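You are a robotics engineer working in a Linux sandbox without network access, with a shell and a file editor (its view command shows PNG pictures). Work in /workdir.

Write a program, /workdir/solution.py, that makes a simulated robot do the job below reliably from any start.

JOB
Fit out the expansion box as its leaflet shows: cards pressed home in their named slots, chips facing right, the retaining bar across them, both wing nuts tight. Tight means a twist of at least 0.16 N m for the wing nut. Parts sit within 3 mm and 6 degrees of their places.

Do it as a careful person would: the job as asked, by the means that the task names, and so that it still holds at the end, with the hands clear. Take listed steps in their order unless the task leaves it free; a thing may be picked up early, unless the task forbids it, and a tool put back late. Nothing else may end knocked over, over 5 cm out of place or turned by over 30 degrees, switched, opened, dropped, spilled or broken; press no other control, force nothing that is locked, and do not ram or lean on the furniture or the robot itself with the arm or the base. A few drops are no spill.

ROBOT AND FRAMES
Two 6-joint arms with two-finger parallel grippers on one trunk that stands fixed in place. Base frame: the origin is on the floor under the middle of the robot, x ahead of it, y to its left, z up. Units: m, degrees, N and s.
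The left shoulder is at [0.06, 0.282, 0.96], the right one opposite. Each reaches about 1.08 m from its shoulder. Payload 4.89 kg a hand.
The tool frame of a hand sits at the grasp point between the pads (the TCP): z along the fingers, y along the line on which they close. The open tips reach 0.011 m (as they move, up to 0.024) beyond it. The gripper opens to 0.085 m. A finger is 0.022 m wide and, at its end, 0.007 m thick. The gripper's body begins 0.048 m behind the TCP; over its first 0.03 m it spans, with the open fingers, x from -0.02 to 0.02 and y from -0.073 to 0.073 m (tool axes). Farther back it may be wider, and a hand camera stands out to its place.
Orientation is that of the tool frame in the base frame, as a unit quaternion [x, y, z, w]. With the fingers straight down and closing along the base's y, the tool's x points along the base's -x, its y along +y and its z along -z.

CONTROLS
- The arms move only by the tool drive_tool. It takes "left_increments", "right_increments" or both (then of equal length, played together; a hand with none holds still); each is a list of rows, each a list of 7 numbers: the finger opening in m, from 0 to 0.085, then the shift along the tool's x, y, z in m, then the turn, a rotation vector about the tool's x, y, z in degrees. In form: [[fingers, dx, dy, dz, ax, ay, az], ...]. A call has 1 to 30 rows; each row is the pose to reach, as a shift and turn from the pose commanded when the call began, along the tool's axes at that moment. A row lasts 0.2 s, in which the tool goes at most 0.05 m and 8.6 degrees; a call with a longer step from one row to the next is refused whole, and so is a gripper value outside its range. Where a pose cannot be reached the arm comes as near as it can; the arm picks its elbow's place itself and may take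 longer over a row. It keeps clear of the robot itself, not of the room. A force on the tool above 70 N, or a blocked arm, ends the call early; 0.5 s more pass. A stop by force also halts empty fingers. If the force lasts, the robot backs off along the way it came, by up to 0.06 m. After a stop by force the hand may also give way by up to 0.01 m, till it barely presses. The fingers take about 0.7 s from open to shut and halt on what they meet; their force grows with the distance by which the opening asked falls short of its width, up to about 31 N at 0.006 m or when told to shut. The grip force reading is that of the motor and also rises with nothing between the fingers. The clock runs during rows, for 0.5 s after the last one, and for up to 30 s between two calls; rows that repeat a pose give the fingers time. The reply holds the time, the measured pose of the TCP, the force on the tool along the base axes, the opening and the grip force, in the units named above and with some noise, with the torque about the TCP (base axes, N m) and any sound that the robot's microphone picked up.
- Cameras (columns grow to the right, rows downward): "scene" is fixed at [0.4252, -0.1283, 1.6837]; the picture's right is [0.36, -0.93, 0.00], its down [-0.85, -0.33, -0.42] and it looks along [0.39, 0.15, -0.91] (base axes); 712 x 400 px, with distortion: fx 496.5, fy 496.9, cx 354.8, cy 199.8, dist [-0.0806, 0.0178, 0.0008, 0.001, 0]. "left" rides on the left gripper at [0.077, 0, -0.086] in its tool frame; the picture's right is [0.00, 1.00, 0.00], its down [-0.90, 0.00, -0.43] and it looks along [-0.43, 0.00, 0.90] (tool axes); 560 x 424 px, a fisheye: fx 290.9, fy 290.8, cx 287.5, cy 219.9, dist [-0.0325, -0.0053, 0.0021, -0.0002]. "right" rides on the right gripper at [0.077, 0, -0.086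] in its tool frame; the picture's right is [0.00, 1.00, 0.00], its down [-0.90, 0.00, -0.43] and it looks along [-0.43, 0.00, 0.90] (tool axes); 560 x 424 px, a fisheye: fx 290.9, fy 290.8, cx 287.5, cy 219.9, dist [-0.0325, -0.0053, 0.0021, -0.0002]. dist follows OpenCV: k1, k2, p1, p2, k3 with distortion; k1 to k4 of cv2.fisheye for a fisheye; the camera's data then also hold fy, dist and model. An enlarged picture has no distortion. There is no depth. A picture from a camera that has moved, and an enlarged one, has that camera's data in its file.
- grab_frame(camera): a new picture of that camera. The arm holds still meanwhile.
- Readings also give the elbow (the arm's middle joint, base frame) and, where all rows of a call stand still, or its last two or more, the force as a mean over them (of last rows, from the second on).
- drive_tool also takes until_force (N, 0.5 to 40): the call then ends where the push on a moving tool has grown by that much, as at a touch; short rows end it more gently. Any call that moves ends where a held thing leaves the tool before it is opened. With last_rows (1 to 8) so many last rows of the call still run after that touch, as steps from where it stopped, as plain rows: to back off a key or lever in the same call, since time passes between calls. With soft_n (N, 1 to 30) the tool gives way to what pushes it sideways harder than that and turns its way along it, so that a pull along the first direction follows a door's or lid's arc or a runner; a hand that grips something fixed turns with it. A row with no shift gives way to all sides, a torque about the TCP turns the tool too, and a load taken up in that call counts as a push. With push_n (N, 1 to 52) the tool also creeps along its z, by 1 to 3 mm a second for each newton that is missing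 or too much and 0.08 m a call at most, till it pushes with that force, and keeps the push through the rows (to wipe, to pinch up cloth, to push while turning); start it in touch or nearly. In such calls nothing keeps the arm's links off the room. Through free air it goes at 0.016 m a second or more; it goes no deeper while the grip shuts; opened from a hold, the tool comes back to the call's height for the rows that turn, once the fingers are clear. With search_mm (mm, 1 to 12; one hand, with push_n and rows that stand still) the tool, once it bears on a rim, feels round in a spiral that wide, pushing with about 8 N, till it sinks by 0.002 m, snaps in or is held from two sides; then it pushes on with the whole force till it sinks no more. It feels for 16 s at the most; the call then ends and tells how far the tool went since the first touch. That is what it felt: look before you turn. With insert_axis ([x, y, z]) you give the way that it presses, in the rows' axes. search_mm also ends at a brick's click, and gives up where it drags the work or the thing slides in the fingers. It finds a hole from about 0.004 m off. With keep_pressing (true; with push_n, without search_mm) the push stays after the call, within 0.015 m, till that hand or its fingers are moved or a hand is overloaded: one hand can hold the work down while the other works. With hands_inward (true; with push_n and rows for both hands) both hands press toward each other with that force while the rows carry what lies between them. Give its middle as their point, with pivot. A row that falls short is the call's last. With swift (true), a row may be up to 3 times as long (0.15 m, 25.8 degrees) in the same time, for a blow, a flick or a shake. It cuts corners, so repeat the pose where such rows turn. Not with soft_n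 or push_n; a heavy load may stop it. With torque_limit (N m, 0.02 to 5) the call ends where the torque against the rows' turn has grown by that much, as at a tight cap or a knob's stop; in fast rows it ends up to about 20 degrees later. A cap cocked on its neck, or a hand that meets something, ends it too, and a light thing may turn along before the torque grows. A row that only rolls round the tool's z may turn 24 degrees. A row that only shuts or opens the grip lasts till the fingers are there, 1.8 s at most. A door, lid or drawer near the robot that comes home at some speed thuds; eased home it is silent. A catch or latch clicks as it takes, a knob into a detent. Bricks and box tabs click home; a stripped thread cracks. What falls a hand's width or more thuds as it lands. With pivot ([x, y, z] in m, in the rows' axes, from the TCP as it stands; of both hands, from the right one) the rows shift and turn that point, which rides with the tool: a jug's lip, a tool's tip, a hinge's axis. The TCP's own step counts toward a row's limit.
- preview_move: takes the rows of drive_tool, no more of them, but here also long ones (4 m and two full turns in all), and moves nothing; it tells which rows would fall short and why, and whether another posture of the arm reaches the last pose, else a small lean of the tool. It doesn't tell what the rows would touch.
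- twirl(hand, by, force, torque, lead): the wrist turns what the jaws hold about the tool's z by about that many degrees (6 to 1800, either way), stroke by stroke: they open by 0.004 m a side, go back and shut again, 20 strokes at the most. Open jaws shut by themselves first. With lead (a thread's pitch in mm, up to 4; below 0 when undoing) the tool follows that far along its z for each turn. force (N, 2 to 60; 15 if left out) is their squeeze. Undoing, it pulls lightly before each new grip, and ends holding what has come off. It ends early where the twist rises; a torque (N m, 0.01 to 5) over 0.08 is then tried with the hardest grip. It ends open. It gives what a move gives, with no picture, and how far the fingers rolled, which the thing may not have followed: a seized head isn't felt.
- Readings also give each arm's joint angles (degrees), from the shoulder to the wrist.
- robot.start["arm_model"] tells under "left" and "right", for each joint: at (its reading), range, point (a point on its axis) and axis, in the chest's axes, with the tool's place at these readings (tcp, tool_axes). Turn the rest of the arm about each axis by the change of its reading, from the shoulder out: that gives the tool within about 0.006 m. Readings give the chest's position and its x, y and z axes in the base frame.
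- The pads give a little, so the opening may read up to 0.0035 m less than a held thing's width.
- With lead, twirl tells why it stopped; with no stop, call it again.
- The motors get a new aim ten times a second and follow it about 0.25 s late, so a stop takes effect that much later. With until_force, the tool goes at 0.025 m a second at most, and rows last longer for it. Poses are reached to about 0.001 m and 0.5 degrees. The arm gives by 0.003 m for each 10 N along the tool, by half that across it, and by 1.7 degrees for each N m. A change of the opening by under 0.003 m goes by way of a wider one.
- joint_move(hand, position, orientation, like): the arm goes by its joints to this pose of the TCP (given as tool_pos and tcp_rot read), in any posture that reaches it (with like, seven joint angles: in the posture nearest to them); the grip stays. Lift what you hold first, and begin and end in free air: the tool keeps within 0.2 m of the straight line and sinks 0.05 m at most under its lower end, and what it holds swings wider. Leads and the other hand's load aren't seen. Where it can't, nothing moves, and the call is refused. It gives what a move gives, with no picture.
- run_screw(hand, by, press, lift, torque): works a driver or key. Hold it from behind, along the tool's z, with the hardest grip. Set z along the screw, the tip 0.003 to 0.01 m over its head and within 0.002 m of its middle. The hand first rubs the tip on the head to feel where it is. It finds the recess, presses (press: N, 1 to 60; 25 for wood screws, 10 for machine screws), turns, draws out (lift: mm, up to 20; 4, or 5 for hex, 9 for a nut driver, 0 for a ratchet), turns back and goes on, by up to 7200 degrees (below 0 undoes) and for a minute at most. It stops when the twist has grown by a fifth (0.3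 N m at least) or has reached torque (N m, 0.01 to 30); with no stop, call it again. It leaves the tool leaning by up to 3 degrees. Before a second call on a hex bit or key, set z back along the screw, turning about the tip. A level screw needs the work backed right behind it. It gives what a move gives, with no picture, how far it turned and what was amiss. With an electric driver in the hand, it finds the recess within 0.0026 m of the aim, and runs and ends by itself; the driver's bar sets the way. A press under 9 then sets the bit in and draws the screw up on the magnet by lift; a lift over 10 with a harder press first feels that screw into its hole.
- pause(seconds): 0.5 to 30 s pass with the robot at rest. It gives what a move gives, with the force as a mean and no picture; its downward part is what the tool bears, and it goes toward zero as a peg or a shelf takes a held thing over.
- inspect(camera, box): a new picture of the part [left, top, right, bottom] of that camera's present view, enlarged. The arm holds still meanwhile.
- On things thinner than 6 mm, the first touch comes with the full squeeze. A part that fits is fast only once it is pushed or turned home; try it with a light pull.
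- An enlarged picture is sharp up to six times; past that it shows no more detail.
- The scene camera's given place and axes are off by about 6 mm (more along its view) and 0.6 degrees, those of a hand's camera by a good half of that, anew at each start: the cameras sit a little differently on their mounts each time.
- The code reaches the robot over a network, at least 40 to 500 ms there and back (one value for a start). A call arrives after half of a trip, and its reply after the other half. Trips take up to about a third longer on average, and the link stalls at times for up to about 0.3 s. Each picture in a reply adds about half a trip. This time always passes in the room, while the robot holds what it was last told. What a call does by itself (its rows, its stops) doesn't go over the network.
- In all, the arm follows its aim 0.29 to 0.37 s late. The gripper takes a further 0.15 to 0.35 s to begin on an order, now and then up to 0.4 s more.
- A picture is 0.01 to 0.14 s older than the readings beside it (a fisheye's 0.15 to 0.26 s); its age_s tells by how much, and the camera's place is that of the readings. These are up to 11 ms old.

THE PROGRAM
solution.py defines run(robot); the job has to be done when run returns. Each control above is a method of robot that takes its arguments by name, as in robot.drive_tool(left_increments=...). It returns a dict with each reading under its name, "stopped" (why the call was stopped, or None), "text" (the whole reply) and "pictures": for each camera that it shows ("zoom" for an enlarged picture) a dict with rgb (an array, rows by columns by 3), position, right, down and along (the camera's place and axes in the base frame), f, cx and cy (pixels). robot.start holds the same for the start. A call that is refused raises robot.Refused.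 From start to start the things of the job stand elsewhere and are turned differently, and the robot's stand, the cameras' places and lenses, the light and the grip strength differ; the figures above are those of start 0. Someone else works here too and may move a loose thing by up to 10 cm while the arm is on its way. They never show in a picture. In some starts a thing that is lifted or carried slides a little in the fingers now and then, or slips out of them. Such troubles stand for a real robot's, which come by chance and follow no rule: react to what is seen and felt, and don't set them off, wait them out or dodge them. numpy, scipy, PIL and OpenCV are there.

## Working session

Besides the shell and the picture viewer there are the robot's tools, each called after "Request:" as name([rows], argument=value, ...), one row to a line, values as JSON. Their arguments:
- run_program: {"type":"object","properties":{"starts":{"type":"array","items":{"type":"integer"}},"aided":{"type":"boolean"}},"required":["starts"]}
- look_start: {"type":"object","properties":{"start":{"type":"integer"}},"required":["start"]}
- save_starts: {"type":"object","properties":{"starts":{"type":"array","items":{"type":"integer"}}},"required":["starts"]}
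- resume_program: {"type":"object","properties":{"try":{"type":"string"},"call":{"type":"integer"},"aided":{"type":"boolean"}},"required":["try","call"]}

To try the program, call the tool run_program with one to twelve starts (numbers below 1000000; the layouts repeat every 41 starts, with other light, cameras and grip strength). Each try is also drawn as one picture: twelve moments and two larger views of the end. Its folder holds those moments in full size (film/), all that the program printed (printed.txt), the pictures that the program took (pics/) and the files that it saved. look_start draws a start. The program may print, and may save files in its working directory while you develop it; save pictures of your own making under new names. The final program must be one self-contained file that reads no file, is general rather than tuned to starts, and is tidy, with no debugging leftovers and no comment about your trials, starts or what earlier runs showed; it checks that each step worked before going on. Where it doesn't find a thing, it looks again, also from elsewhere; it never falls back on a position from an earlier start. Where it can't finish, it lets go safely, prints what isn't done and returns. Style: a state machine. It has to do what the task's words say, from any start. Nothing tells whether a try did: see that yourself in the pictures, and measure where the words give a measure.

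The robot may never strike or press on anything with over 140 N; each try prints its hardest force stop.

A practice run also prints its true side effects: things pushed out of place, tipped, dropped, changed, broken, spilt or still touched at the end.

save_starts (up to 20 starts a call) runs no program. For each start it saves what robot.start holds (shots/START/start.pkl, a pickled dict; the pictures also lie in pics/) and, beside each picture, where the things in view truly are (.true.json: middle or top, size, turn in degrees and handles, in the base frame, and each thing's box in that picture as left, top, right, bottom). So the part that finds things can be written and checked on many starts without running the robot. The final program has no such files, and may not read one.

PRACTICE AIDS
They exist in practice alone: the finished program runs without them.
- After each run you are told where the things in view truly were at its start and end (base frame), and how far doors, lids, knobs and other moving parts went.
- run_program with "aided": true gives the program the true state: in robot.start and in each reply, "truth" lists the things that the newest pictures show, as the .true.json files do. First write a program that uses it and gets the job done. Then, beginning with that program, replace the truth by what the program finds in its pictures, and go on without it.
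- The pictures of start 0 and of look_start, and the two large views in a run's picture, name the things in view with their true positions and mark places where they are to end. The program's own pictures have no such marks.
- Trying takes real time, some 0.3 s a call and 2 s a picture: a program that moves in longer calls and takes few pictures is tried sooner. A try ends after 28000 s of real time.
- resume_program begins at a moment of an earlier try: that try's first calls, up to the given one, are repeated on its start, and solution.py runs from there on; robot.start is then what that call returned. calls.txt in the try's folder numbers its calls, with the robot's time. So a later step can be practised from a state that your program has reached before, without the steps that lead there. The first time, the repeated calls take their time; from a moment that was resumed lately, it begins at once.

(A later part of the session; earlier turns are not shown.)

```bash
cd /workdir && ls && ls dev dev/src && cat dev/build.sh && wc -l dev/src/* && cat dev/src/a_head.py dev/src/b_robot.py dev/src/c_parts.py
```

```text
__pycache__
dev
mont.py
pics
runs
shots
solution.py
start0
tab.py
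view
dev:
build.sh
cal0.pkl
cal1.pkl
e1.py
e2.py
e3.py
e4.py
e5.py
e6.py
e7.py
e8.py
e9.py
g1.py
g2.py
g3.py
g4.py
g5.py
g6.py
g7.py
g8.py
geo.py
lay.py
r1.py
show.py
src
t_ik.py
t_plan.py
t_plan2.py
x_lib.py

dev/src:
a_head.py
b_robot.py
c_parts.py
d_arm.py
g_job.py
z_truth.py
#!/bin/bash
cd /workdir/dev/src; cat a_head.py b_robot.py c_parts.py d_arm.py $(ls e_*.py f_*.py 2>/dev/null) g_job.py $1 > /workdir/solution.py; python3 -m py_compile /workdir/solution.py && wc -l /workdir/solution.py
  107 dev/src/a_head.py
   70 dev/src/b_robot.py
   93 dev/src/c_parts.py
  147 dev/src/d_arm.py
  389 dev/src/g_job.py
   92 dev/src/z_truth.py
  898 total
"""Fits out the expansion box: five cards, the retaining bar, two wing nuts.

Poses are 4 x 4 matrices, in the base frame unless named otherwise; units are m, degrees and N.
A solid is a pair of corners (low, high) of a block in its owner's frame.
"""
import itertools
from dataclasses import dataclass, field

import cv2
import numpy as np
from numpy.linalg import inv, norm
from scipy.optimize import least_squares
from scipy.spatial.transform import Rotation

UP = np.array([0.0, 0.0, 1.0])


# ---------------------------------------------------------------------------------------- poses

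def pose(position=(0, 0, 0), turn=(0, 0, 0)):
    """A pose from a position and a rotation vector."""
    result = np.eye(4)
    result[:3, :3] = cv2.Rodrigues(np.radians(np.array(turn, float)))[0]
    result[:3, 3] = position
    return result


def level(position, yaw):
    return pose(position, UP * yaw)


def put(frame, points):
    """Points given in a frame, as that frame's parent sees them."""
    return np.asarray(points, float) @ frame[:3, :3].T + frame[:3, 3]


def shifted(frame, shift):
    return pose(shift) @ frame


def turned(frame, point, turn):
    """A pose turned about a point of the base frame."""
    return pose(point, turn) @ pose(-np.asarray(point)) @ frame


def turn_of(frame):
    return Rotation.from_matrix(frame[:3, :3]).as_rotvec(degrees=True)


def heading(vector):
    return np.degrees(np.arctan2(vector[1], vector[0]))


def direction(yaw):
    return np.array([np.cos(np.radians(yaw)), np.sin(np.radians(yaw)), 0.0])


def between(first, last, share):
    """The pose so far along the straight way from one pose to another."""
    result = first @ pose(turn=share * turn_of(inv(first) @ last))
    result[:3, 3] += share * (last[:3, 3] - first[:3, 3])
    return result


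def tool_pose(point, yaw, lean=0.0, depth=0.0):
    """The tool with its fingers down and its camera facing along yaw. A lean tips the fingers
    that way too. The point lies on the tool's axis, depth beyond the TCP."""
    return level(point, yaw) @ pose(turn=(0, 180 - lean, 0)) @ pose((0, 0, -depth))


# --------------------------------------------------------------------------------------- solids

def block(x, y, z):
    """A solid from three spans; a single number stands for a span of that much each way."""
    return np.array([(-s, s) if np.isscalar(s) else sorted(s) for s in (x, y, z)], float).T


def corners(solids):
    return np.array([c for solid in solids for c in itertools.product(*solid.T)])


def shell(solids, spacing=0.008):
    """Points spread over the faces of solids."""
    points = []
    for low, high in solids:
        steps = [np.linspace(a, b, int((b - a) / spacing) + 2) for a, b in zip(low, high)]
        grid = np.stack(np.meshgrid(*steps), -1).reshape(-1, 3)
        points.append(grid[((grid == low) | (grid == high)).any(1)])
    return np.concatenate(points)


def distance(points, solids):
    """The least distance from points to solids; below 0 where one lies inside."""
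    if not len(points):
        return np.inf
    solids = np.asarray(solids)
    out = np.maximum(solids[:, 0] - points[:, None], points[:, None] - solids[:, 1])
    return (norm(np.maximum(out, 0), axis=2) + np.minimum(out.max(2), 0)).min()


def hidden(eye, points, solids):
    """Which points have a solid between them and the eye."""
    solids = np.asarray(solids)
    rays = (points - eye)[:, None] + 1e-12
    a, b = (solids[:, 0] - eye) / rays, (solids[:, 1] - eye) / rays
    enter, leave = np.minimum(a, b).max(2), np.maximum(a, b).min(2)
    return ((enter < leave) & (leave > 0) & (enter < 1 - 0.0015 / norm(rays, axis=2))).any(1)


# ------------------------------------------------------------------------------------ the robot

SIDES = {"left": 1, "right": -1}
SHOULDER = np.array([0.06, -0.42, 0.96])     # on the right arm's first axis; the left mirrors it
UPPER_ARM, FOREARM = 0.425, 0.392
WRIST_ASIDE, WRIST_AHEAD, WRIST_TO_TCP = 0.134, 0.1, 0.242
LINK_RADIUS = 0.055
ROLL_RANGE = 172.0
CAMERA_MOUNT = pose((0.077, 0, -0.087), (0, -25.5, 0)) @ pose(turn=(0, 0, 90))
WIDE_OPEN = 0.085


@dataclass
class Posture:
    slack: float            # reach left over; below 0 the pose is out of reach
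    swing: float            # heading of the arm's plane
    roll: float             # the last joint, counted about the tool's z
    links: np.ndarray       # points along the wrist and the forearm


def posture(side, tool):
    """How an arm stands for a pose of its tool, elbow up."""
    mirror = np.array([1.0, -side, 1.0])
    x, z = tool[:3, 0] * mirror, tool[:3, 2] * mirror
    wrist = tool[:3, 3] * mirror - WRIST_TO_TCP * z - SHOULDER
    radius = max(norm(wrist[:2]), WRIST_ASIDE)
    swing = heading(wrist) - np.degrees(np.arcsin(WRIST_ASIDE / radius))
    ahead, aside = direction(swing), direction(swing + 90)
    link = np.cross(z, aside)
    straightness = norm(link)
    link /= straightness
    bend = wrist - WRIST_AHEAD * link
    end = bend - WRIST_ASIDE * aside
    span = norm(end)
    slack = min(UPPER_ARM + FOREARM - span, span - 0.19, straightness - 0.4)
    lift = np.arctan2(end[2], end @ ahead) + np.arccos(np.clip(
        (span ** 2 + UPPER_ARM ** 2 - FOREARM ** 2) / (2 * span * UPPER_ARM), -1, 1))
    elbow = UPPER_ARM * (np.cos(lift) * ahead + np.sin(lift) * UP)
    links = np.vstack([np.linspace(wrist + 0.06 * z, wrist, 2), np.linspace(wrist, bend, 3)[1:],
                       np.linspace(bend, end, 3)[1:], np.linspace(end, elbow, 7)[1:]])
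    roll = np.degrees(np.arctan2(np.cross(x, link) @ z, -x @ link))
    return Posture(slack, -side * swing, -side * roll, (links + SHOULDER) * mirror)


def tip_depth(opening):
    """How far the finger tips reach beyond the TCP."""
    return np.interp(opening, (0.025, 0.04, 0.055, 0.07, 0.085), (0.024, 0.0232, 0.021, 0.017, 0.011))


def hand_solids(opening):
    half, tip = opening / 2, tip_depth(opening)
    solids = [block(0.039, 0.039, (-0.16, -0.075)), block(0.02, 0.073, (-0.08, -0.048)),
              block((0.03, 0.1), 0.024, (-0.118, -0.082)), block((-0.052, 0), 0.03, (-0.125, -0.083))]
    for sign in (1, -1):
        solids += [block(0.011, (sign * half, sign * (half + 0.007)), (tip - 0.038, tip)),
                   block(0.0115, (sign * half, sign * (half + 0.0135)), (tip - 0.04, tip - 0.005)),
                   block(0.0195, (sign * half, sign * min(half + 0.046, 0.073)), (-0.05, tip - 0.042))]
    return np.array(solids)


def clearance(side, tool, opening, points):
    """The least distance from the hand, the wrist and the forearm to any of the points."""
    if not len(points):
        return np.inf
    local = put(inv(tool), points)
    links = posture(side, tool).links
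    return min(distance(local[norm(local, axis=1) < 0.25], hand_solids(opening)),
               np.sqrt(((points[:, None] - links) ** 2).sum(2).min()) - LINK_RADIUS)


# ------------------------------------------------------------------------------------ the parts
# Box: origin on the table under the tub's middle, slots along x, labels on the -y side.
# Card: origin on top of the handle, chips toward +x. Bar: origin on its top, length along x.
# Nut: origin under the hub, wings along x.

TABLE_HEIGHT = 0.74          # a first guess; it is measured on the box
CREAM = np.array([195.0, 188.0, 170.0])
COLOURS = {"memory": (60, 130, 80), "video": (55, 95, 165), "sound": (175, 65, 65),
           "disk": (200, 165, 60), "printer": (105, 60, 145)}    # in the order of slots and steps
SLOT_X = {name: 0.036 * (index - 2) for index, name in enumerate(COLOURS)}
POST_X = (-0.104, 0.104)
RIM, GUIDE_TOP, STUD_TOP = 0.062, 0.066, 0.119
LABEL_Y = (-0.0785, -0.0646)
CARD_HOME, CARD_IN_HOLDER, CARD_HEIGHT, BOARD_HEIGHT = 0.104, 0.091, 0.086, 0.077
BAR_HOME, BAR_ON_REST, BAR_THICKNESS = 0.113, 0.023, 0.008
HUB_HEIGHT, HUB_WIDTH, WING_HEIGHT, WING_SPAN = 0.009, 0.013, 0.017, 0.033

BOX_SOLIDS = np.array(
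    [block(0.115, (-0.08, -0.06), (0, RIM)), block(0.115, (0.06, 0.0628), (0, RIM))]
    + [block((s * 0.112, s * 0.115), 0.06, (0, RIM)) for s in (1, -1)]
    + [block((x - r, x + r), r, (0, top)) for x in POST_X
       for r, top in ((0.0055, 0.103), (0.003, STUD_TOP))]
    + [block((x - 0.005, x + 0.005), (s * 0.051, s * 0.06), (0, GUIDE_TOP))
       for x in SLOT_X.values() for s in (1, -1)])
CARD_SOLIDS = np.array([block(0.006, 0.027, (-0.016, 0)), block(0.0008, 0.055, (-BOARD_HEIGHT, -0.008)),
                        block(0.0008, (-0.038, 0.018), (-CARD_HEIGHT, -BOARD_HEIGHT))])
BAR_SOLIDS = np.array([block(0.114, 0.01, (-BAR_THICKNESS, 0))])
NUT_SOLIDS = np.array([block(0.0045, 0.0045, (0, HUB_HEIGHT))]
                      + [block((s * 0.009, s * 0.015), 0.0015, (0.006, 0.015)) for s in (1, -1)])

LEANS = (0, 5, -5, 10, -10, 15, -15, 20, -20, 25, -25, 30, -30)


@dataclass
class Grasp:
    tool: np.ndarray        # the tool's pose in the part's frame
    width: float            # of the part between the pads
    opening: float          # of the fingers as they come and go
    cost: float


def tip_grasp(point, yaw, lean, width, opening, cost=0.0):
    """A grasp that sets the finger tips at a point; with a lean, their lower corners."""
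    across = np.clip(lean / 15, -1, 1) * 0.008
    tool = tool_pose(point, yaw, lean, tip_depth(width)) @ pose((-across, 0, 0))
    return Grasp(tool, width, opening, cost + abs(lean) / 40)


CARD_GRASPS = [Grasp(tool_pose((0, 0, -0.008), yaw, lean, 0.016), 0.012, 0.028, abs(lean) / 40)
               for yaw in (90, -90) for lean in LEANS]
BAR_GRASPS = [tip_grasp((x, 0, -0.009), yaw, lean, 0.02, 0.036, abs(x) * 5)
              for x in (0, 0.04, -0.04) for yaw in (0, 180) for lean in LEANS]
NUT_GRASPS = [tip_grasp((0, 0, 0.0025), yaw, lean, width, width + 0.013, cost)
              for yaws, width, cost in (((90, -90), WING_SPAN, 0), ((0, 180), HUB_WIDTH, 0.3))
              for yaw in yaws for lean in LEANS + (35, -35)]


@dataclass(eq=False)
class Shape:
    """What all parts of a kind share."""
    solids: np.ndarray
    grasps: list
    rest: float             # height of the origin over the table where the part is laid out
    lift: float             # how far it must rise there to be free
    entry: float            # how far over its place it first meets the box
    turns: tuple            # the yaws in which it fits its place
    sweep: tuple = (0,)     # yaws that it passes through while it is set in


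CARD = Shape(CARD_SOLIDS, CARD_GRASPS, CARD_IN_HOLDER, 0.092, GUIDE_TOP + BOARD_HEIGHT - CARD_HOME, (0,))
BAR = Shape(BAR_SOLIDS, BAR_GRASPS, BAR_ON_REST, 0.03, STUD_TOP + BAR_THICKNESS - BAR_HOME, (0, 180))
NUT = Shape(NUT_SOLIDS, NUT_GRASPS, 0.0, 0.03, STUD_TOP - BAR_HOME, tuple(range(0, 360, 15)), (0, -45, -90))


@dataclass(eq=False)
class Part:
    name: str
    shape: Shape
    seat: np.ndarray            # its place, in the box's frame
    colour: tuple = None
    pose: np.ndarray = None     # where it was last seen
    seated: bool = False
    done: bool = False


def parts_in_order():
    return ([Part(f"{name} card", CARD, pose((SLOT_X[name], 0, CARD_HOME)), colour)
             for name, colour in COLOURS.items()]
            + [Part("retaining bar", BAR, pose((0, 0, BAR_HOME)))]
            + [Part(f"{side} wing nut", NUT, pose((x, 0, BAR_HOME)))
               for side, x in zip(("left", "right"), POST_X)])
```

```bash
cd /workdir && cat dev/src/d_arm.py dev/src/z_truth.py
```

```text
# ------------------------------------------------------------------------------- arm and camera

class Trouble(Exception):
    """A step did not work out; the state machine looks again and repeats it."""


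class Slipped(Trouble):
    """What the hand held has left it."""


def project(lens, points):
    """Pixel places of points given in a camera's frame."""
    if lens.get("model") == "fisheye":
        radius = np.maximum(norm(points[..., :2], axis=-1, keepdims=True), 1e-9)
        angle = np.arctan2(radius, points[..., 2:])
        bent = angle * (1 + sum(k * angle ** (2 * i + 2) for i, k in enumerate(lens["dist"])))
        flat = points[..., :2] * bent / radius
    else:
        flat = points[..., :2] / np.maximum(points[..., 2:], 1e-6)
    return flat * (lens["f"], lens.get("fy", lens["f"])) + (lens["cx"] - 0.5, lens["cy"] - 0.5)


class View:
    """A picture from a hand's camera, with the pose of that hand."""

    def __init__(self, arm, picture):
        self.arm, self.lens = arm, picture
        self.image = picture["rgb"].astype(np.float32) * arm.balance
        axes = np.array([picture["right"], picture["down"], picture["along"]]).T
        self.tool = pose(arm.tool[:3, 3])
        self.tool[:3, :3] = Rotation.from_matrix(axes @ CAMERA_MOUNT[:3, :3].T).as_matrix()
        self.blockers = [(self.tool, hand_solids(arm.width))]

    @property
    def camera(self):
        return self.tool @ self.arm.mount

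    def pixels(self, points):
        return project(self.lens, put(inv(self.camera), points))

    def colours(self, pixels):
        """The picture at an array of pixel places with two leading axes."""
        return cv2.remap(self.image, pixels.astype(np.float32), None, cv2.INTER_LINEAR,
                         borderMode=cv2.BORDER_REPLICATE)

    def inside(self, pixels, border=3):
        size = np.array(self.image.shape[1::-1])
        return ((pixels > border) & (pixels < size - 1 - border)).all(-1)

    def shows(self, points, blockers=()):
        seen = self.inside(self.pixels(points))
        for frame, solids in [*self.blockers, *blockers]:
            local = inv(frame)
            seen &= ~hidden(put(local, self.camera[:3, 3]), put(local, points), solids)
        return seen


class Arm:
    """One arm with its gripper and camera. aim is the pose last commanded, tool the one measured."""

    def __init__(self, robot, name):
        self.robot, self.name, self.side = robot, name, SIDES[name]
        self.shoulder = SHOULDER * (1, -self.side, 1)
        self.lens = robot.start["pictures"][name]
        self.mount, self.balance, self.calibrated = CAMERA_MOUNT, np.ones(3, np.float32), False
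        self.heard = ""
        self.note(robot.start)
        self.aim, self.opening = self.tool, min(self.width, WIDE_OPEN)
        self.load = None        # the part in the fingers
        self.held = None        # its pose in the tool's frame

    def note(self, reply):
        self.tool = pose(reply[f"{self.name}_tool_pos"])
        self.tool[:3, :3] = Rotation.from_quat(reply[f"{self.name}_tcp_rot"]).as_matrix()
        self.width = reply[f"{self.name}_grip_width"]
        self.force = np.array(reply.get(f"{self.name}_mean force", reply[f"{self.name}_contact_force"]))
        self.moment = np.array(reply[f"{self.name}_moment"])
        self.heard += " ".join(line for line in reply["text"].splitlines() if line.startswith("heard"))

    def posture(self, tool):
        return posture(self.side, tool)

    def drive(self, tools, **options):
        """Runs through poses, one to a row. Returns whether a touch or a twist ended it early."""
        while tools:
            steps = [inv(self.aim) @ tool for tool in tools[:30]]
            steps = list(itertools.takewhile(lambda step: norm(turn_of(step)) < 170, steps))
            rows = [[float(v) for v in (self.opening, *step[:3, 3], *turn_of(step))] for step in steps]
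            reply = self.robot.drive_tool(**{f"{self.name}_increments": rows}, **options)
            self.note(reply)
            self.aim, tools = tools[len(rows) - 1], tools[len(rows):]
            miss = inv(self.aim) @ self.tool
            short = norm(miss[:3, 3]) > 0.004 + 0.0008 * norm(self.force) or norm(turn_of(miss)) > 2.5
            if reply["stopped"] or short:
                self.aim = self.tool
            if self.load and self.width < 0.003:
                raise Slipped(f"the {self.load.name} slipped out of the {self.name} hand")
            if reply["stopped"] and options:
                return True
            if reply["stopped"] or short:
                raise Trouble(f"the {self.name} arm: {reply['stopped'] or 'a move fell short'}")
        return False

    def move(self, *goals, step=0.04, rest=2, **options):
        """Goes straight from pose to pose, then stands still for some rows."""
        tools = [self.aim]
        for goal in goals:
            start = tools[-1]
            change = inv(start) @ goal
            count = int(np.ceil(max(norm(change[:3, 3]) / step, norm(turn_of(change)) / 8) - 1e-6))
            tools += [between(start, goal, (k + 1) / count) for k in range(count)]
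        return self.drive(tools[1:] + [goals[-1]] * rest, **options)

    def shift(self, shift, **options):
        return self.move(shifted(self.aim, shift), **options)

    def settle(self, goal, point):
        """Brings the measured pose to a goal, judged at a point of the tool's frame."""
        for _ in range(4):
            error = put(goal, point) - put(self.tool, point)
            twist = turn_of(goal @ inv(self.tool))
            if norm(error[:2]) < 0.0004 and abs(error[2]) < 0.001 and norm(twist) < 0.5:
                return
            self.move(shifted(turned(self.aim, put(self.aim, point), 0.8 * twist), 0.8 * error), rest=1)

    def grip(self, opening):
        self.opening = opening
        self.drive([self.aim])

    def wait(self, seconds=0.5):
        self.note(self.robot.pause(seconds=seconds))

    def whole_view(self):
        return View(self, self.robot.grab_frame(camera=self.name)["pictures"][self.name])

    def view(self, points, margin=0.01):
        """An enlarged picture that takes in the points."""
        local = put(inv(self.tool @ self.mount), points)
        pixels = project(self.lens, local)
        size = np.array(self.lens["rgb"].shape[1::-1])
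        half = np.ptp(pixels, axis=0).max() / 2 + margin * self.lens["f"] / norm(local, axis=1).min()
        half = np.clip(half, 40, 190)
        middle = np.clip((pixels.min(0) + pixels.max(0)) / 2, half, size - half)
        box = [int(v) for v in (*(middle - half), *(middle + half))]
        return View(self, self.robot.inspect(camera=self.name, box=box)["pictures"]["zoom"])


# ================= dev: truth in place of vision
import pickle, traceback, time
np.set_printoptions(precision=4, suppress=True, linewidth=170)
LOG=[]; TR={}; CLOCK=[0,0]
class Spy:
    def __init__(s,r): s.r=r; s.start=r.start; s.Refused=r.Refused; s.take(r.start)
    def take(s,rep):
        CLOCK[0]=rep.get('time_s',CLOCK[0])
        if rep.get('truth') is not None:
            TR['now']=rep['truth']
            for t in rep['truth']:
                if t['name']=='wing nut': continue
                old=TR.get(t['name']); TR[t['name']]=t
            n=[t for t in rep['truth'] if t['name']=='wing nut']
            TR['nuts']=n
        if rep.get('stopped') and 'as much as was asked' not in rep['stopped']: print('   #',CLOCK,'stopped:',rep['stopped'])
        for l in rep['text'].splitlines():
            if l.startswith('heard'): print('   #',CLOCK,l)
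    def __getattr__(s,n):
        def f(**k):
            CLOCK[1]+=1; rep=getattr(s.r,n)(**k); s.take(rep); return rep
        return f
def tpose(t,shape):
    c=np.array(t['centre'],float)
    z={CARD:t['foot_top_z'][1],BAR:c[2]+.004,NUT:t['foot_top_z'][0]}[shape]
    if shape is CARD: z=c[2]+.043
    return level((c[0],c[1],z),t['yaw'])
def tbox():
    t=TR['expansion box']; return level((*t['centre'][:2],.74),t['yaw'])@pose((0,.0085,0))
def tpart(part,near=None):
    if part.shape is NUT:
        ts=TR['nuts']
        if near is None: ts=[t for t in ts if t['centre'][2]<.85]
        else: ts=sorted(ts,key=lambda t:norm(t['centre']-near[:3,3]))
        return ts[0] if ts else None
    return TR.get(part.name)
def alike(T,guess,shape):
    if shape is CARD: return T
    return min((T,T@level((0,0,0),180)),key=lambda x:norm(x-guess))
def keep(view,tag,job):
    LOG.append(dict(tag=tag,part=job.part.name,hand=view.arm.name,pic={k:v for k,v in view.lens.items()},tool=view.arm.tool,width=view.arm.width,truth=TR['now'],clock=list(CLOCK),held=view.arm.held if view.arm.load else None))
class TJob(Job):
    def find_box(self):
        for arm in self.arms:
            self.use(arm); self.look_from(arm,np.array([.5,arm.side*.2,1.2]),0,10); keep(arm.whole_view(),'search',self)
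        self.box=tbox(); t=TR.get('expansion box leaflet'); print('box',self.box[:3,3],'leaflet',t)
        if t:
            g=np.stack(np.meshgrid(np.linspace(-.21,.21,15),np.linspace(0,1,10)),-1).reshape(-1,2)
            self.tall=put(level((*t['centre'][:2],.74),t['yaw']),np.c_[g[:,0],-.0525+.1*g[:,1],.298*g[:,1]])
        return self.find_part
    def calibrate(self,arm): arm.calibrated=True
    def find_part(self):
        p=self.part
        for q in self.parts:
            if not q.seated and q.shape is not NUT and q.name in TR and q is not p: q.pose=tpose(TR[q.name],q.shape)
        guess=p.pose[:3,3] if p.pose is not None else np.array(tpart(p)['centre']) if tpart(p) else put(self.box,(0,0,0))+direction(heading(self.box[:3,3])+90)*.3
        guess=np.array([guess[0],guess[1],.76])
        arm=self.use(self.nearest_arm(guess))
        if self.tries or p.shape is NUT:
            self.look_down(arm,guess,.35); keep(arm.view([guess],.2),'find',self)
        t=tpart(p)
        if self.tries: print('  found',t)
        if t is None or t['tilt']>8: print('GIVE UP',t); keep(arm.view([np.array(t['centre']) if t else guess],.07),'lying',self); return None
        p.pose=tpose(t,p.shape); return self.pick
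    def measure(self,arm,part,guess):
        keep(arm.view(put(guess,corners(part.shape.solids))),'part',self); t=tpart(part,guess)
        if t is None: return None
        T=alike(tpose(t,part.shape),guess,part.shape)
        if norm((T-guess)[:3,3])>.003 or t['tilt']>3: print('   # moved',CLOCK,part.name,(T-guess)[:3,3],heading(T[:3,0])-heading(guess[:3,0]),t['tilt'])
        return T
    def measure_box(self,arm):
        keep(arm.view(put(self.box,corners(BOX_SOLIDS[:2]))),'box',self); b=tbox()
        if norm(b-self.box)>.002: print('   # box moved',b[:3,3]-self.box[:3,3])
        self.box=b
    def measure_held(self,arm):
        part=arm.load; guess=arm.tool@arm.held
        keep(arm.view(put(guess,corners(part.shape.solids))),'held',self); t=tpart(part,guess)
        d=np.array(t['centre'])-put(guess,(part.shape.solids[:,0].min(0)+part.shape.solids[:,1].max(0))/2)
        if norm(d)>.0012 or t['tilt']>1: print('   # slid',CLOCK,part.name,arm.tool[:3,:3].T@d*1000,t['tilt'])
        if norm(d)>.0008: arm.held=inv(arm.tool)@shifted(guess,d)
    def hand_over(self): print('HAND OVER needed'); self.part.done=True; self.arm.load=None; return None
def run(robot):
    job=TJob(Spy(robot)); state=job.start
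    try:
        while state:
            print(CLOCK,state.__name__,job.part and job.part.name,job.arm.name)
            try: state=state()
            except Trouble as t: print('TROUBLE',t); state=job.recover
    except Exception: traceback.print_exc(file=__import__('sys').stdout)
    finally: pickle.dump(LOG,open('log.pkl','wb'))
```

```bash
cd /workdir && cat dev/src/g_job.py
```

```text
# -------------------------------------------------------------------------------------- the job

LEAST_SLACK = 0.008
TIGHT = 0.24            # N m, measured at rest; the job asks for 0.16
STRADDLE = 0.015        # opening with which the pads pass the hub and push the wings
WING_PLAY = 28.0        # how far the wings lag behind the fingers that push them
TRIES = 8


class Job:
    """The state machine. Each state is a method that returns the next one, or None at the end."""

    def __init__(self, robot):
        self.arms = [Arm(robot, name) for name in SIDES]
        self.arm = self.arms[0]         # the one at work; the other is parked
        self.parts = parts_in_order()
        self.part = self.parts[0]
        self.box = None
        self.tall = np.zeros((0, 3))    # points on the leaflet and on other tall things
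        self.grasp = None
        self.tries = 0

    def run(self):
        state = self.start
        while state:
            try:
                state = state()
            except Trouble as trouble:
                print(trouble)
                state = self.recover

    # -- what stands where

    @property
    def table(self):
        return TABLE_HEIGHT if self.box is None else self.box[2, 3]

    def other(self, arm):
        return self.arms[arm is self.arms[0]]

    def standing(self, but=None):
        """Pose and solids of the box and of the parts that lie somewhere."""
        things = [] if self.box is None else [(self.box, BOX_SOLIDS)]
        for part in self.parts:
            place = self.box @ part.seat if part.seated else part.pose
            if place is not None and part is not but and all(arm.load is not part for arm in self.arms):
                things.append((place, part.shape.solids))
        return things

    def obstacles(self, but=None):
        return np.concatenate([put(place, shell(solids)) for place, solids in self.standing(but)])

    # -- getting about

    def raised(self, tool, opening, cargo=()):
        """The pose, lifted until hand and cargo (points in the tool's frame) pass over everything low."""
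        body = np.vstack([corners(hand_solids(opening)), *cargo])
        top = max([put(place, corners(solids))[:, 2].max() for place, solids in self.standing()],
                  default=self.table + 0.3)
        return shifted(tool, UP * max(0, top + 0.012 - put(tool, body)[:, 2].min()))

    def drawn_in(self, arm, tool, slack=0.03, room=0.035, cargo=()):
        """The pose, drawn toward the shoulder until the arm reaches it and is clear of tall things."""
        inward = direction(heading(arm.shoulder - tool[:3, 3]))
        for _ in range(50):
            free = clearance(arm.side, tool, arm.opening, self.tall)
            if len(cargo):
                free = min(free, distance(put(inv(tool), self.tall), [(cargo.min(0), cargo.max(0))]))
            if arm.posture(tool).slack >= slack and free >= room or norm((tool[:3, 3] - arm.shoulder)[:2]) < 0.36:
                break
            tool = shifted(tool, 0.008 * inward)
        return tool

    def travel(self, arm, goal, opening=None):
        """Up, across and down to a pose; the wrist turns the way that keeps it within its range."""
        cargo = put(arm.held, corners(arm.load.shape.solids)) if arm.load else np.zeros((0, 3))
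        wide = max(arm.width, opening or 0)
        start, end = self.raised(arm.aim, wide, cargo), self.raised(goal, wide, cargo)
        before, after = arm.posture(start), arm.posture(end)
        yaw = (after.swing - after.roll) - (before.swing - before.roll)
        unwound = turned(end, end[:3, 3], -yaw * UP)
        way = []
        for share in np.linspace(0, 1, int(max(norm(end[:3, 3] - start[:3, 3]) / 0.035, abs(yaw) / 7.5)) + 2):
            tool = between(start, unwound, share)
            tool = self.raised(turned(tool, tool[:3, 3], share * yaw * UP), wide, cargo)
            way.append(self.drawn_in(arm, tool, cargo=cargo))
        start, end = (self.drawn_in(arm, tool, LEAST_SLACK / 2, 0) for tool in (start, end))
        if opening is not None:
            if norm(start - arm.aim) > 0.005:
                arm.move(start, rest=0)
            arm.opening = opening
        arm.move(start, *way, end, goal)

    def park(self, arm):
        place = tool_pose(arm.shoulder + (0.44, 0, 0.16), 0)
        if norm(place - arm.aim) > 0.02:
            self.travel(arm, place, WIDE_OPEN)

    def use(self, arm):
        if arm is not self.arm:
            self.park(self.arm)
            self.arm = arm
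        return arm

    def nearest_arm(self, point):
        return min(self.arms, key=lambda arm: norm(point - arm.shoulder) - 0.12 * (arm is self.arm))

    def look_from(self, arm, eye, yaw, lean=0.0):
        """Brings a hand's camera as near to a place as reach and room allow."""
        tool = tool_pose(eye, yaw, lean) @ pose(-CAMERA_MOUNT[:3, 3])
        self.travel(arm, self.drawn_in(arm, self.raised(tool, WIDE_OPEN)), None if arm.load else WIDE_OPEN)

    def look_down(self, arm, point, height):
        yaw = heading(point - arm.shoulder)
        self.look_from(arm, point + height * (UP - 0.2 * direction(yaw)), yaw)

    # -- choosing grasps

    def ease(self, arm, tools, opening, low):
        """From 0 to 1: how well an arm stands at all these poses; None if it cannot."""
        postures = [arm.posture(tool) for tool in tools]
        slack, roll = min(p.slack for p in postures), max(abs(p.roll) for p in postures)
        if slack < LEAST_SLACK or roll > ROLL_RANGE:
            return None
        room = min(clearance(arm.side, tool, opening, self.tall) for tool in tools)
        gap = min(clearance(arm.side, tool, opening, low) for tool in tools)
        if room < 0.012 or gap < 0.0005:
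            return None
        return min(slack / 0.04, 1) * 0.6 + min(room / 0.05, 1) * 0.4 + min(gap / 0.004, 1) * 0.2 - roll / 1000

    def pick_ease(self, arm, grasp, low):
        tool = self.part.pose @ grasp.tool
        return self.ease(arm, [tool, shifted(tool, UP * self.part.shape.lift)], grasp.opening, low)

    def best_seat(self, arm, held, width, low):
        """(ease, pose) of the best way to set in the part as it is held, or None."""
        shape, options = self.part.shape, []
        cargo = put(held, corners(shape.solids))
        for yaw in shape.turns:
            seat = self.box @ self.part.seat @ level((0, 0, 0), yaw)
            tools = [seat @ level(UP * (0.004 if shape is BAR else shape.entry if shape is NUT else 0), turn)
                     @ inv(held) for turn in shape.sweep]
            rolls = [arm.posture(tool).roll for tool in tools]
            ease = self.ease(arm, [*tools, self.raised(tools[0], width, cargo)], width + 0.006, low)
            if ease is not None and np.ptp(rolls) < 180:
                options.append((ease, seat))
        return max(options, key=lambda option: option[0], default=None)

    def choose_grasp(self):
        """The arm and grasp that serve best at both ends; else the best for taking the part up."""
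        low, best = self.obstacles(but=self.part), (-np.inf, None, None)
        for grasp in sorted(self.part.shape.grasps, key=lambda g: g.cost):
            for arm in self.arms:
                cost = grasp.cost + 0.15 * (arm is not self.arm)
                if 1.2 - cost <= best[0]:
                    continue
                ease = self.pick_ease(arm, grasp, low)
                if ease is None or ease - cost <= best[0]:
                    continue
                seat = self.best_seat(arm, inv(grasp.tool), grasp.width, low)
                score = (min(ease, seat[0]) if seat else ease - 3) - cost
                if score > best[0]:
                    best = (score, arm, grasp)
        if best[1] is None:
            raise Trouble(f"no hand can grasp the {self.part.name}")
        return best[1:]

    # -- states

    def start(self):
        for arm in self.arms:
            self.park(arm)
        return self.find_box

    def next_part(self):
        self.part.done, self.tries = True, 0
        self.part = next((part for part in self.parts if not part.done), None)
        return self.find_part if self.part else self.finish

    def pick(self):
        part = self.part
        arm, grasp = self.choose_grasp()
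        self.use(arm)
        if not arm.calibrated:
            self.calibrate(arm)
        self.travel(arm, shifted(part.pose @ grasp.tool, UP * 0.04), grasp.opening)
        seen = self.measure(arm, part, part.pose)
        if seen is None or norm((seen - part.pose)[:3, 3]) > 0.012:
            raise Trouble(f"the {part.name} is not where it was")
        part.pose = seen
        target = part.pose @ grasp.tool
        tips = UP * tip_depth(grasp.opening)
        arm.move(shifted(target, UP * 0.025), rest=1)
        arm.settle(shifted(target, UP * 0.025), tips)
        if arm.shift(-UP * 0.025, step=0.005, until_force=4):
            raise Trouble(f"the fingers met something on the way to the {part.name}")
        arm.grip(0)
        if abs(arm.width - grasp.width) > 0.003:
            arm.grip(grasp.opening)
            raise Trouble(f"the fingers did not close on the {part.name}")
        arm.load, arm.held, self.grasp = part, inv(arm.tool) @ part.pose, grasp
        arm.shift(UP * 0.024, step=0.008, rest=0)
        arm.shift(UP * (part.shape.lift - 0.024), step=0.025)
        self.measure_held(arm)
        return self.carry

    def carry(self):
        """Brings the part to just over its place, measuring both the box and the part as it is held."""
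        arm, part = self.arm, self.part
        option = self.best_seat(arm, arm.held, arm.width, self.obstacles())
        if option is None:
            return self.hand_over
        seat = inv(self.box) @ option[1]
        cargo = put(arm.held, corners(part.shape.solids))
        over = shifted(self.box @ seat @ inv(arm.held), UP * (part.shape.entry + 0.02))
        self.travel(arm, self.raised(over, arm.width, cargo))
        self.measure_box(arm)
        for _ in range(4):
            planned = arm.held
            self.measure_held(arm)
            tool = shifted(self.box @ seat @ inv(arm.held), UP * (part.shape.entry + 0.005))
            nose = put(arm.held, UP * part.shape.solids[:, 0, 2].min())
            if norm(put(tool, nose) - put(arm.tool, nose)) < 0.002 and self.same_hold(planned, arm.held):
                break
            arm.move(shifted(tool, UP * (arm.aim[2, 3] - tool[2, 3])), tool, step=0.015, rest=1)
            arm.settle(tool, nose)
        return {CARD: self.press_card, BAR: self.lower_bar, NUT: self.start_nut}[part.shape]

    def same_hold(self, first, second):
        points = corners(self.part.shape.solids)
        return np.abs(put(first, points) - put(second, points)).max() < 0.0007

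    def height_left(self):
        """How far the held part still is above its place."""
        return (self.arm.tool @ self.arm.held - self.box @ self.part.seat)[2, 3]

    def let_go(self, arm, extra=0.008):
        arm.load, place = None, arm.tool @ arm.held
        arm.grip(arm.width + extra)
        arm.shift(UP * 0.04, step=0.015)
        return place

    def press_card(self):
        arm, card = self.arm, self.part
        arm.heard = ""
        arm.shift(UP * (0.013 - self.height_left()), step=0.004, rest=0, until_force=3)
        if self.height_left() > 0.03:
            raise Trouble(f"the {card.name} missed its guides")
        arm.shift(-UP * (self.height_left() + 0.012), step=0.003, rest=1, until_force=12)
        if self.height_left() > 0.005 and "snap" not in arm.heard:
            raise Trouble(f"the {card.name} does not go home")
        card.pose = self.let_go(arm)
        return self.check_seat

    def lower_bar(self):
        arm, bar = self.arm, self.part
        arm.shift(UP * (0.001 - self.height_left()), step=0.003, until_force=3)
        self.measure_held(arm)
        ends = put(arm.tool @ arm.held, [(x, 0, 0) for x in POST_X])[:, 2] - self.table - BAR_HOME
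        if ends.max() > 0.008:
            raise Trouble("the bar missed a stud")
        bar.pose = self.let_go(arm)
        return self.check_seat

    def check_seat(self):
        part = self.part
        seen = self.measure(self.arm, part, part.pose)
        if seen is not None:
            part.pose = seen
        if seen is None or norm((seen - self.box @ part.seat)[:3, 3]) > 0.002:
            raise Trouble(f"the {part.name} does not sit in its place")
        part.seated = True
        return self.next_part

    def start_nut(self):
        """Turns the nut onto its thread, and makes sure with a light pull before letting go."""
        arm, nut = self.arm, self.part
        arm.shift(-UP * 0.012, step=0.002, rest=0, until_force=2.5)
        arm.shift(-UP * 0.0012, rest=1)
        stud = put(self.box, nut.seat[:3, 3])
        arm.move(*(turned(arm.aim, stud, UP * yaw) for yaw in np.linspace(0, NUT.sweep[-1], 13)[1:]))
        arm.shift(UP * 0.004, step=0.002, rest=3)
        if arm.force[2] > -1.5:
            raise Trouble(f"the {nut.name} did not take its thread")
        arm.shift(-UP * 0.003, rest=1)
        nut.pose = self.let_go(arm)
        nut.seated = True
        return self.run_nut_down

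    def spinner(self, arm, point):
        """(ease, pose) of the tool on the stud, its wrist unturned, leaning only if reach asks for it."""
        low, options = np.zeros((0, 3)), []
        for lean in (0, 3, 6, 9):
            tool = tool_pose(point + UP * 0.015 * np.radians(lean), heading(point - arm.shoulder), lean,
                             tip_depth(STRADDLE))
            for middle in (0, 45, -45):
                mid = tool @ level((0, 0, 0), middle - arm.posture(tool).roll)
                ease = self.ease(arm, [shifted(mid, UP * 0.02) @ level((0, 0, 0), roll) for roll in (-104, -50, 0, 50, 104)],
                                 STRADDLE, low)
                if ease is not None:
                    options.append((ease - lean / 30, arm, mid))
        return options

    def run_nut_down(self):
        """Pushes the wings round, half a turn at a stroke, until the nut bears and then is tight."""
        nut = self.part
        point = put(self.box, nut.seat[:3, 3]) + UP * 0.003
        options = [option for arm in self.arms for option in self.spinner(arm, point)]
        if not options:
            raise Trouble(f"no hand reaches the {nut.name}")
        _, arm, _ = max(options, key=lambda option: option[0] + 0.15 * (option[1] is self.arm))
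        self.use(arm)
        if not arm.calibrated:
            self.calibrate(arm)
        self.look_down(arm, point, 0.17)
        self.measure_box(arm)
        seen = self.measure(arm, nut, nut.pose)
        point = put(self.box, nut.seat[:3, 3]) + UP * 0.003
        if seen is None or norm((seen[:3, 3] - point)[:2]) > 0.002:
            nut.seated = False
            raise Trouble(f"the {nut.name} is not on its stud")
        nut.pose = seen
        middle = max(self.spinner(arm, point), key=lambda option: option[0])[2]
        roll = (heading(middle[:3, 0]) - heading(seen[:3, 0]) + 104) % 180 - 104
        lift = UP * (STUD_TOP - BAR_HOME + WING_HEIGHT)
        at = lambda angle: middle @ level((0, 0, 0), angle)
        self.travel(arm, shifted(at(roll), lift), STRADDLE)
        for _ in range(18):
            arm.settle(shifted(at(roll), lift), UP * tip_depth(STRADDLE))
            if arm.shift(-lift, step=0.005, rest=0, until_force=4):
                raise Trouble(f"the fingers met the {nut.name}")
            bears = arm.drive([arm.aim @ level((0, 0, 0), angle) for angle in np.linspace(0, 104 - roll, 14)[1:]],
                              torque_limit=0.12)
            if bears and self.tighten(arm):
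                arm.move(arm.aim @ level((0, 0, 0), -WING_PLAY), rest=0)
                arm.shift(UP * 0.04)
                return self.next_part
            reached = turn_of(inv(middle) @ arm.aim)[2]
            roll = (reached - WING_PLAY + 105) % 180 - 105
            nut.pose = turned(nut.pose, point, UP * (heading(at(roll)[:3, 0]) - heading(nut.pose[:3, 0])))
            arm.move(arm.aim @ level((0, 0, 0), -8), shifted(arm.aim @ level((0, 0, 0), -8), lift), rest=0)
            arm.drive([arm.aim @ level((0, 0, 0), angle) for angle in np.linspace(0, roll - reached + 8, 11)[1:]])
        raise Trouble(f"the {nut.name} does not come tight")

    def twist(self, arm):
        """The twist that the fingers put on the nut, once it has come to rest."""
        readings = []
        for seconds in (1.5, 0.5, 0.5, 0.5, 0.5):
            arm.wait(seconds)
            readings.append(-arm.moment @ arm.tool[:3, 2])
        return np.mean(readings)

    def tighten(self, arm):
        """Turns on in small steps while the nut bears. Returns whether it is tight."""
        for attempt in range(12):
            twist = self.twist(arm)
            if twist >= TIGHT:
                print(f"the {self.part.name} is tight at {twist:.2f} N m")
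                return True
            step = np.clip((TIGHT - twist) * 80, 4, 12)
            if twist < 0.05 and attempt > 1 or arm.posture(arm.aim).roll + step > ROLL_RANGE:
                break
            arm.drive([arm.aim @ level((0, 0, 0), step * share) for share in (0.25, 0.5, 0.75, 1)])
        return False

    def recover(self):
        self.tries += 1
        if self.tries > TRIES:
            return self.finish
        arm = self.arm
        if arm.load and arm.width < 0.003:
            arm.load.pose, arm.load = arm.tool @ arm.held, None
        if self.box is None:
            return self.find_box
        if arm.load:
            return self.carry
        return self.run_nut_down if self.part.seated else self.find_part

    def finish(self):
        for arm in self.arms:
            self.park(arm)
        left = [part.name for part in self.parts if not part.done]
        print("not done: " + ", ".join(left) if left else "the expansion box is fitted out")


def run(robot):
    Job(robot).run()
```

```bash
cd /workdir && ls runs; cat runs/014_start4/printed.txt | tail -40; cat dev/lay.py; cat dev/t_plan2.py | head -70; cat dev/show.py
```

```text
003_start0
003_start18
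004_start0
004_start18
005_start0
006_start0
007_start0
008_start0
009_start0
010_start0
011_start0
012_start0
013_start0
014_start4
[112.0, 80] pick disk card right
TROUBLE no hand can grasp the disk card
[112.0, 80] recover disk card right
[112.0, 80] find_part disk card right
  found {'name': 'disk card', 'centre': [0.735, -0.224, 0.788], 'size': [0.012, 0.11, 0.086], 'yaw': -92.0, 'tilt': 2, 'foot_top_z': [0.745, 0.831]}
[113.4, 82] pick disk card right
TROUBLE no hand can grasp the disk card
[113.4, 82] recover disk card right
[113.4, 82] find_part disk card right
  found {'name': 'disk card', 'centre': [0.735, -0.224, 0.788], 'size': [0.012, 0.11, 0.086], 'yaw': -92.0, 'tilt': 2, 'foot_top_z': [0.745, 0.831]}
[114.8, 84] pick disk card right
TROUBLE no hand can grasp the disk card
[114.8, 84] recover disk card right
[114.8, 84] find_part disk card right
  found {'name': 'disk card', 'centre': [0.735, -0.224, 0.788], 'size': [0.012, 0.11, 0.086], 'yaw': -92.0, 'tilt': 2, 'foot_top_z': [0.745, 0.831]}
[116.3, 86] pick disk card right
TROUBLE no hand can grasp the disk card
[116.3, 86] recover disk card right
[116.3, 86] find_part disk card right
  found {'name': 'disk card', 'centre': [0.735, -0.224, 0.788], 'size': [0.012, 0.11, 0.086], 'yaw': -92.0, 'tilt': 2, 'foot_top_z': [0.745, 0.831]}
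[117.7, 88] pick disk card right
TROUBLE no hand can grasp the disk card
[117.7, 88] recover disk card right
[117.7, 88] find_part disk card right
  found {'name': 'disk card', 'centre': [0.735, -0.224, 0.788], 'size': [0.012, 0.11, 0.086], 'yaw': -92.0, 'tilt': 2, 'foot_top_z': [0.745, 0.831]}
[119.2, 90] pick disk card right
TROUBLE no hand can grasp the disk card
[119.2, 90] recover disk card right
[119.2, 90] find_part disk card right
  found {'name': 'disk card', 'centre': [0.735, -0.224, 0.788], 'size': [0.012, 0.11, 0.086], 'yaw': -92.0, 'tilt': 2, 'foot_top_z': [0.745, 0.831]}
[120.7, 92] pick disk card right
TROUBLE no hand can grasp the disk card
[120.7, 92] recover disk card right
[120.7, 92] find_part disk card right
  found {'name': 'disk card', 'centre': [0.735, -0.224, 0.788], 'size': [0.012, 0.11, 0.086], 'yaw': -92.0, 'tilt': 2, 'foot_top_z': [0.745, 0.831]}
[122.2, 94] pick disk card right
TROUBLE no hand can grasp the disk card
[122.2, 94] recover disk card right
[122.2, 94] finish disk card right
not done: disk card, printer card, retaining bar, left wing nut, right wing nut
import json,pickle,numpy as np,os
def layout(s):
    th={}
    for c in ['scene','left','right']:
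        for t in json.load(open(f'/workdir/shots/{s}/pics/000_{c}.true.json'))['things']:
            th[(t['name'],tuple(t['centre']))]=t
    T={}
    for k,t in sorted(th.items()): T.setdefault(t['name'],[]).append(t)
    b=T['expansion box'][0]; a=np.radians(b['yaw']); b['origin']=np.array(b['centre'][:2])+0.0085*np.array([-np.sin(a),np.cos(a)])
    return T
def start(s): return pickle.load(open(f'/workdir/shots/{s}/start.pkl','rb'))
exec(''.join(open(f'src/{n}.py').read() for n in ('a_head','b_robot','c_parts')))
from lay import *
for s in range(40):
    T=layout(s); b=T['expansion box'][0]; B=level((*b['origin'],.74),b['yaw'])
    for n in COLOURS:
        if n+' card' not in T: continue
        c=T[n+' card'][0]; A=level((*c['centre'][:2],.831),c['yaw']); G=B@pose((SLOT_X[n],0,CARD_HOME)); o={}
        for h,sd in SIDES.items():
            for g in CARD_GRASPS:
                a,bb=A@g.tool,G@g.tool
                ps=[posture(sd,t) for t in (a,shifted(a,UP*.09),bb,shifted(bb,UP*.09))]
                sl=min(p.slack for p in ps)
                if sl>.01:
                    key=(h[0],abs(ps[0].roll)>90); v=(g.cost-min(sl,.03)*20,round(g.cost*40),int(sl*1000),round(ps[0].roll,1),round(ps[2].roll,1))
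                    o[key]=min(o.get(key,v),v)
        if not any(max(abs(v[3]),abs(v[4]))<170 for v in o.values()): print(s,n,{k:v[1:] for k,v in o.items()})
import sys,pickle
from PIL import Image, ImageDraw
from geo import stack
run,cols,scale=sys.argv[1],int(sys.argv[2]),float(sys.argv[3]); sel=sys.argv[4:]
L=pickle.load(open(f'/workdir/runs/{run}/log.pkl','rb')); ims=[]
for i,e in enumerate(L):
    if e['tag'] in sel or str(i) in sel:
        im=Image.fromarray(e['pic']['rgb']); im=im.resize((int(im.width*scale),int(im.height*scale)),Image.LANCZOS)
        ImageDraw.Draw(im).text((3,3),f"{i} {e['tag']}",fill='cyan'); ims.append(im)
stack(ims,cols,'/workdir/view/a.png')
```

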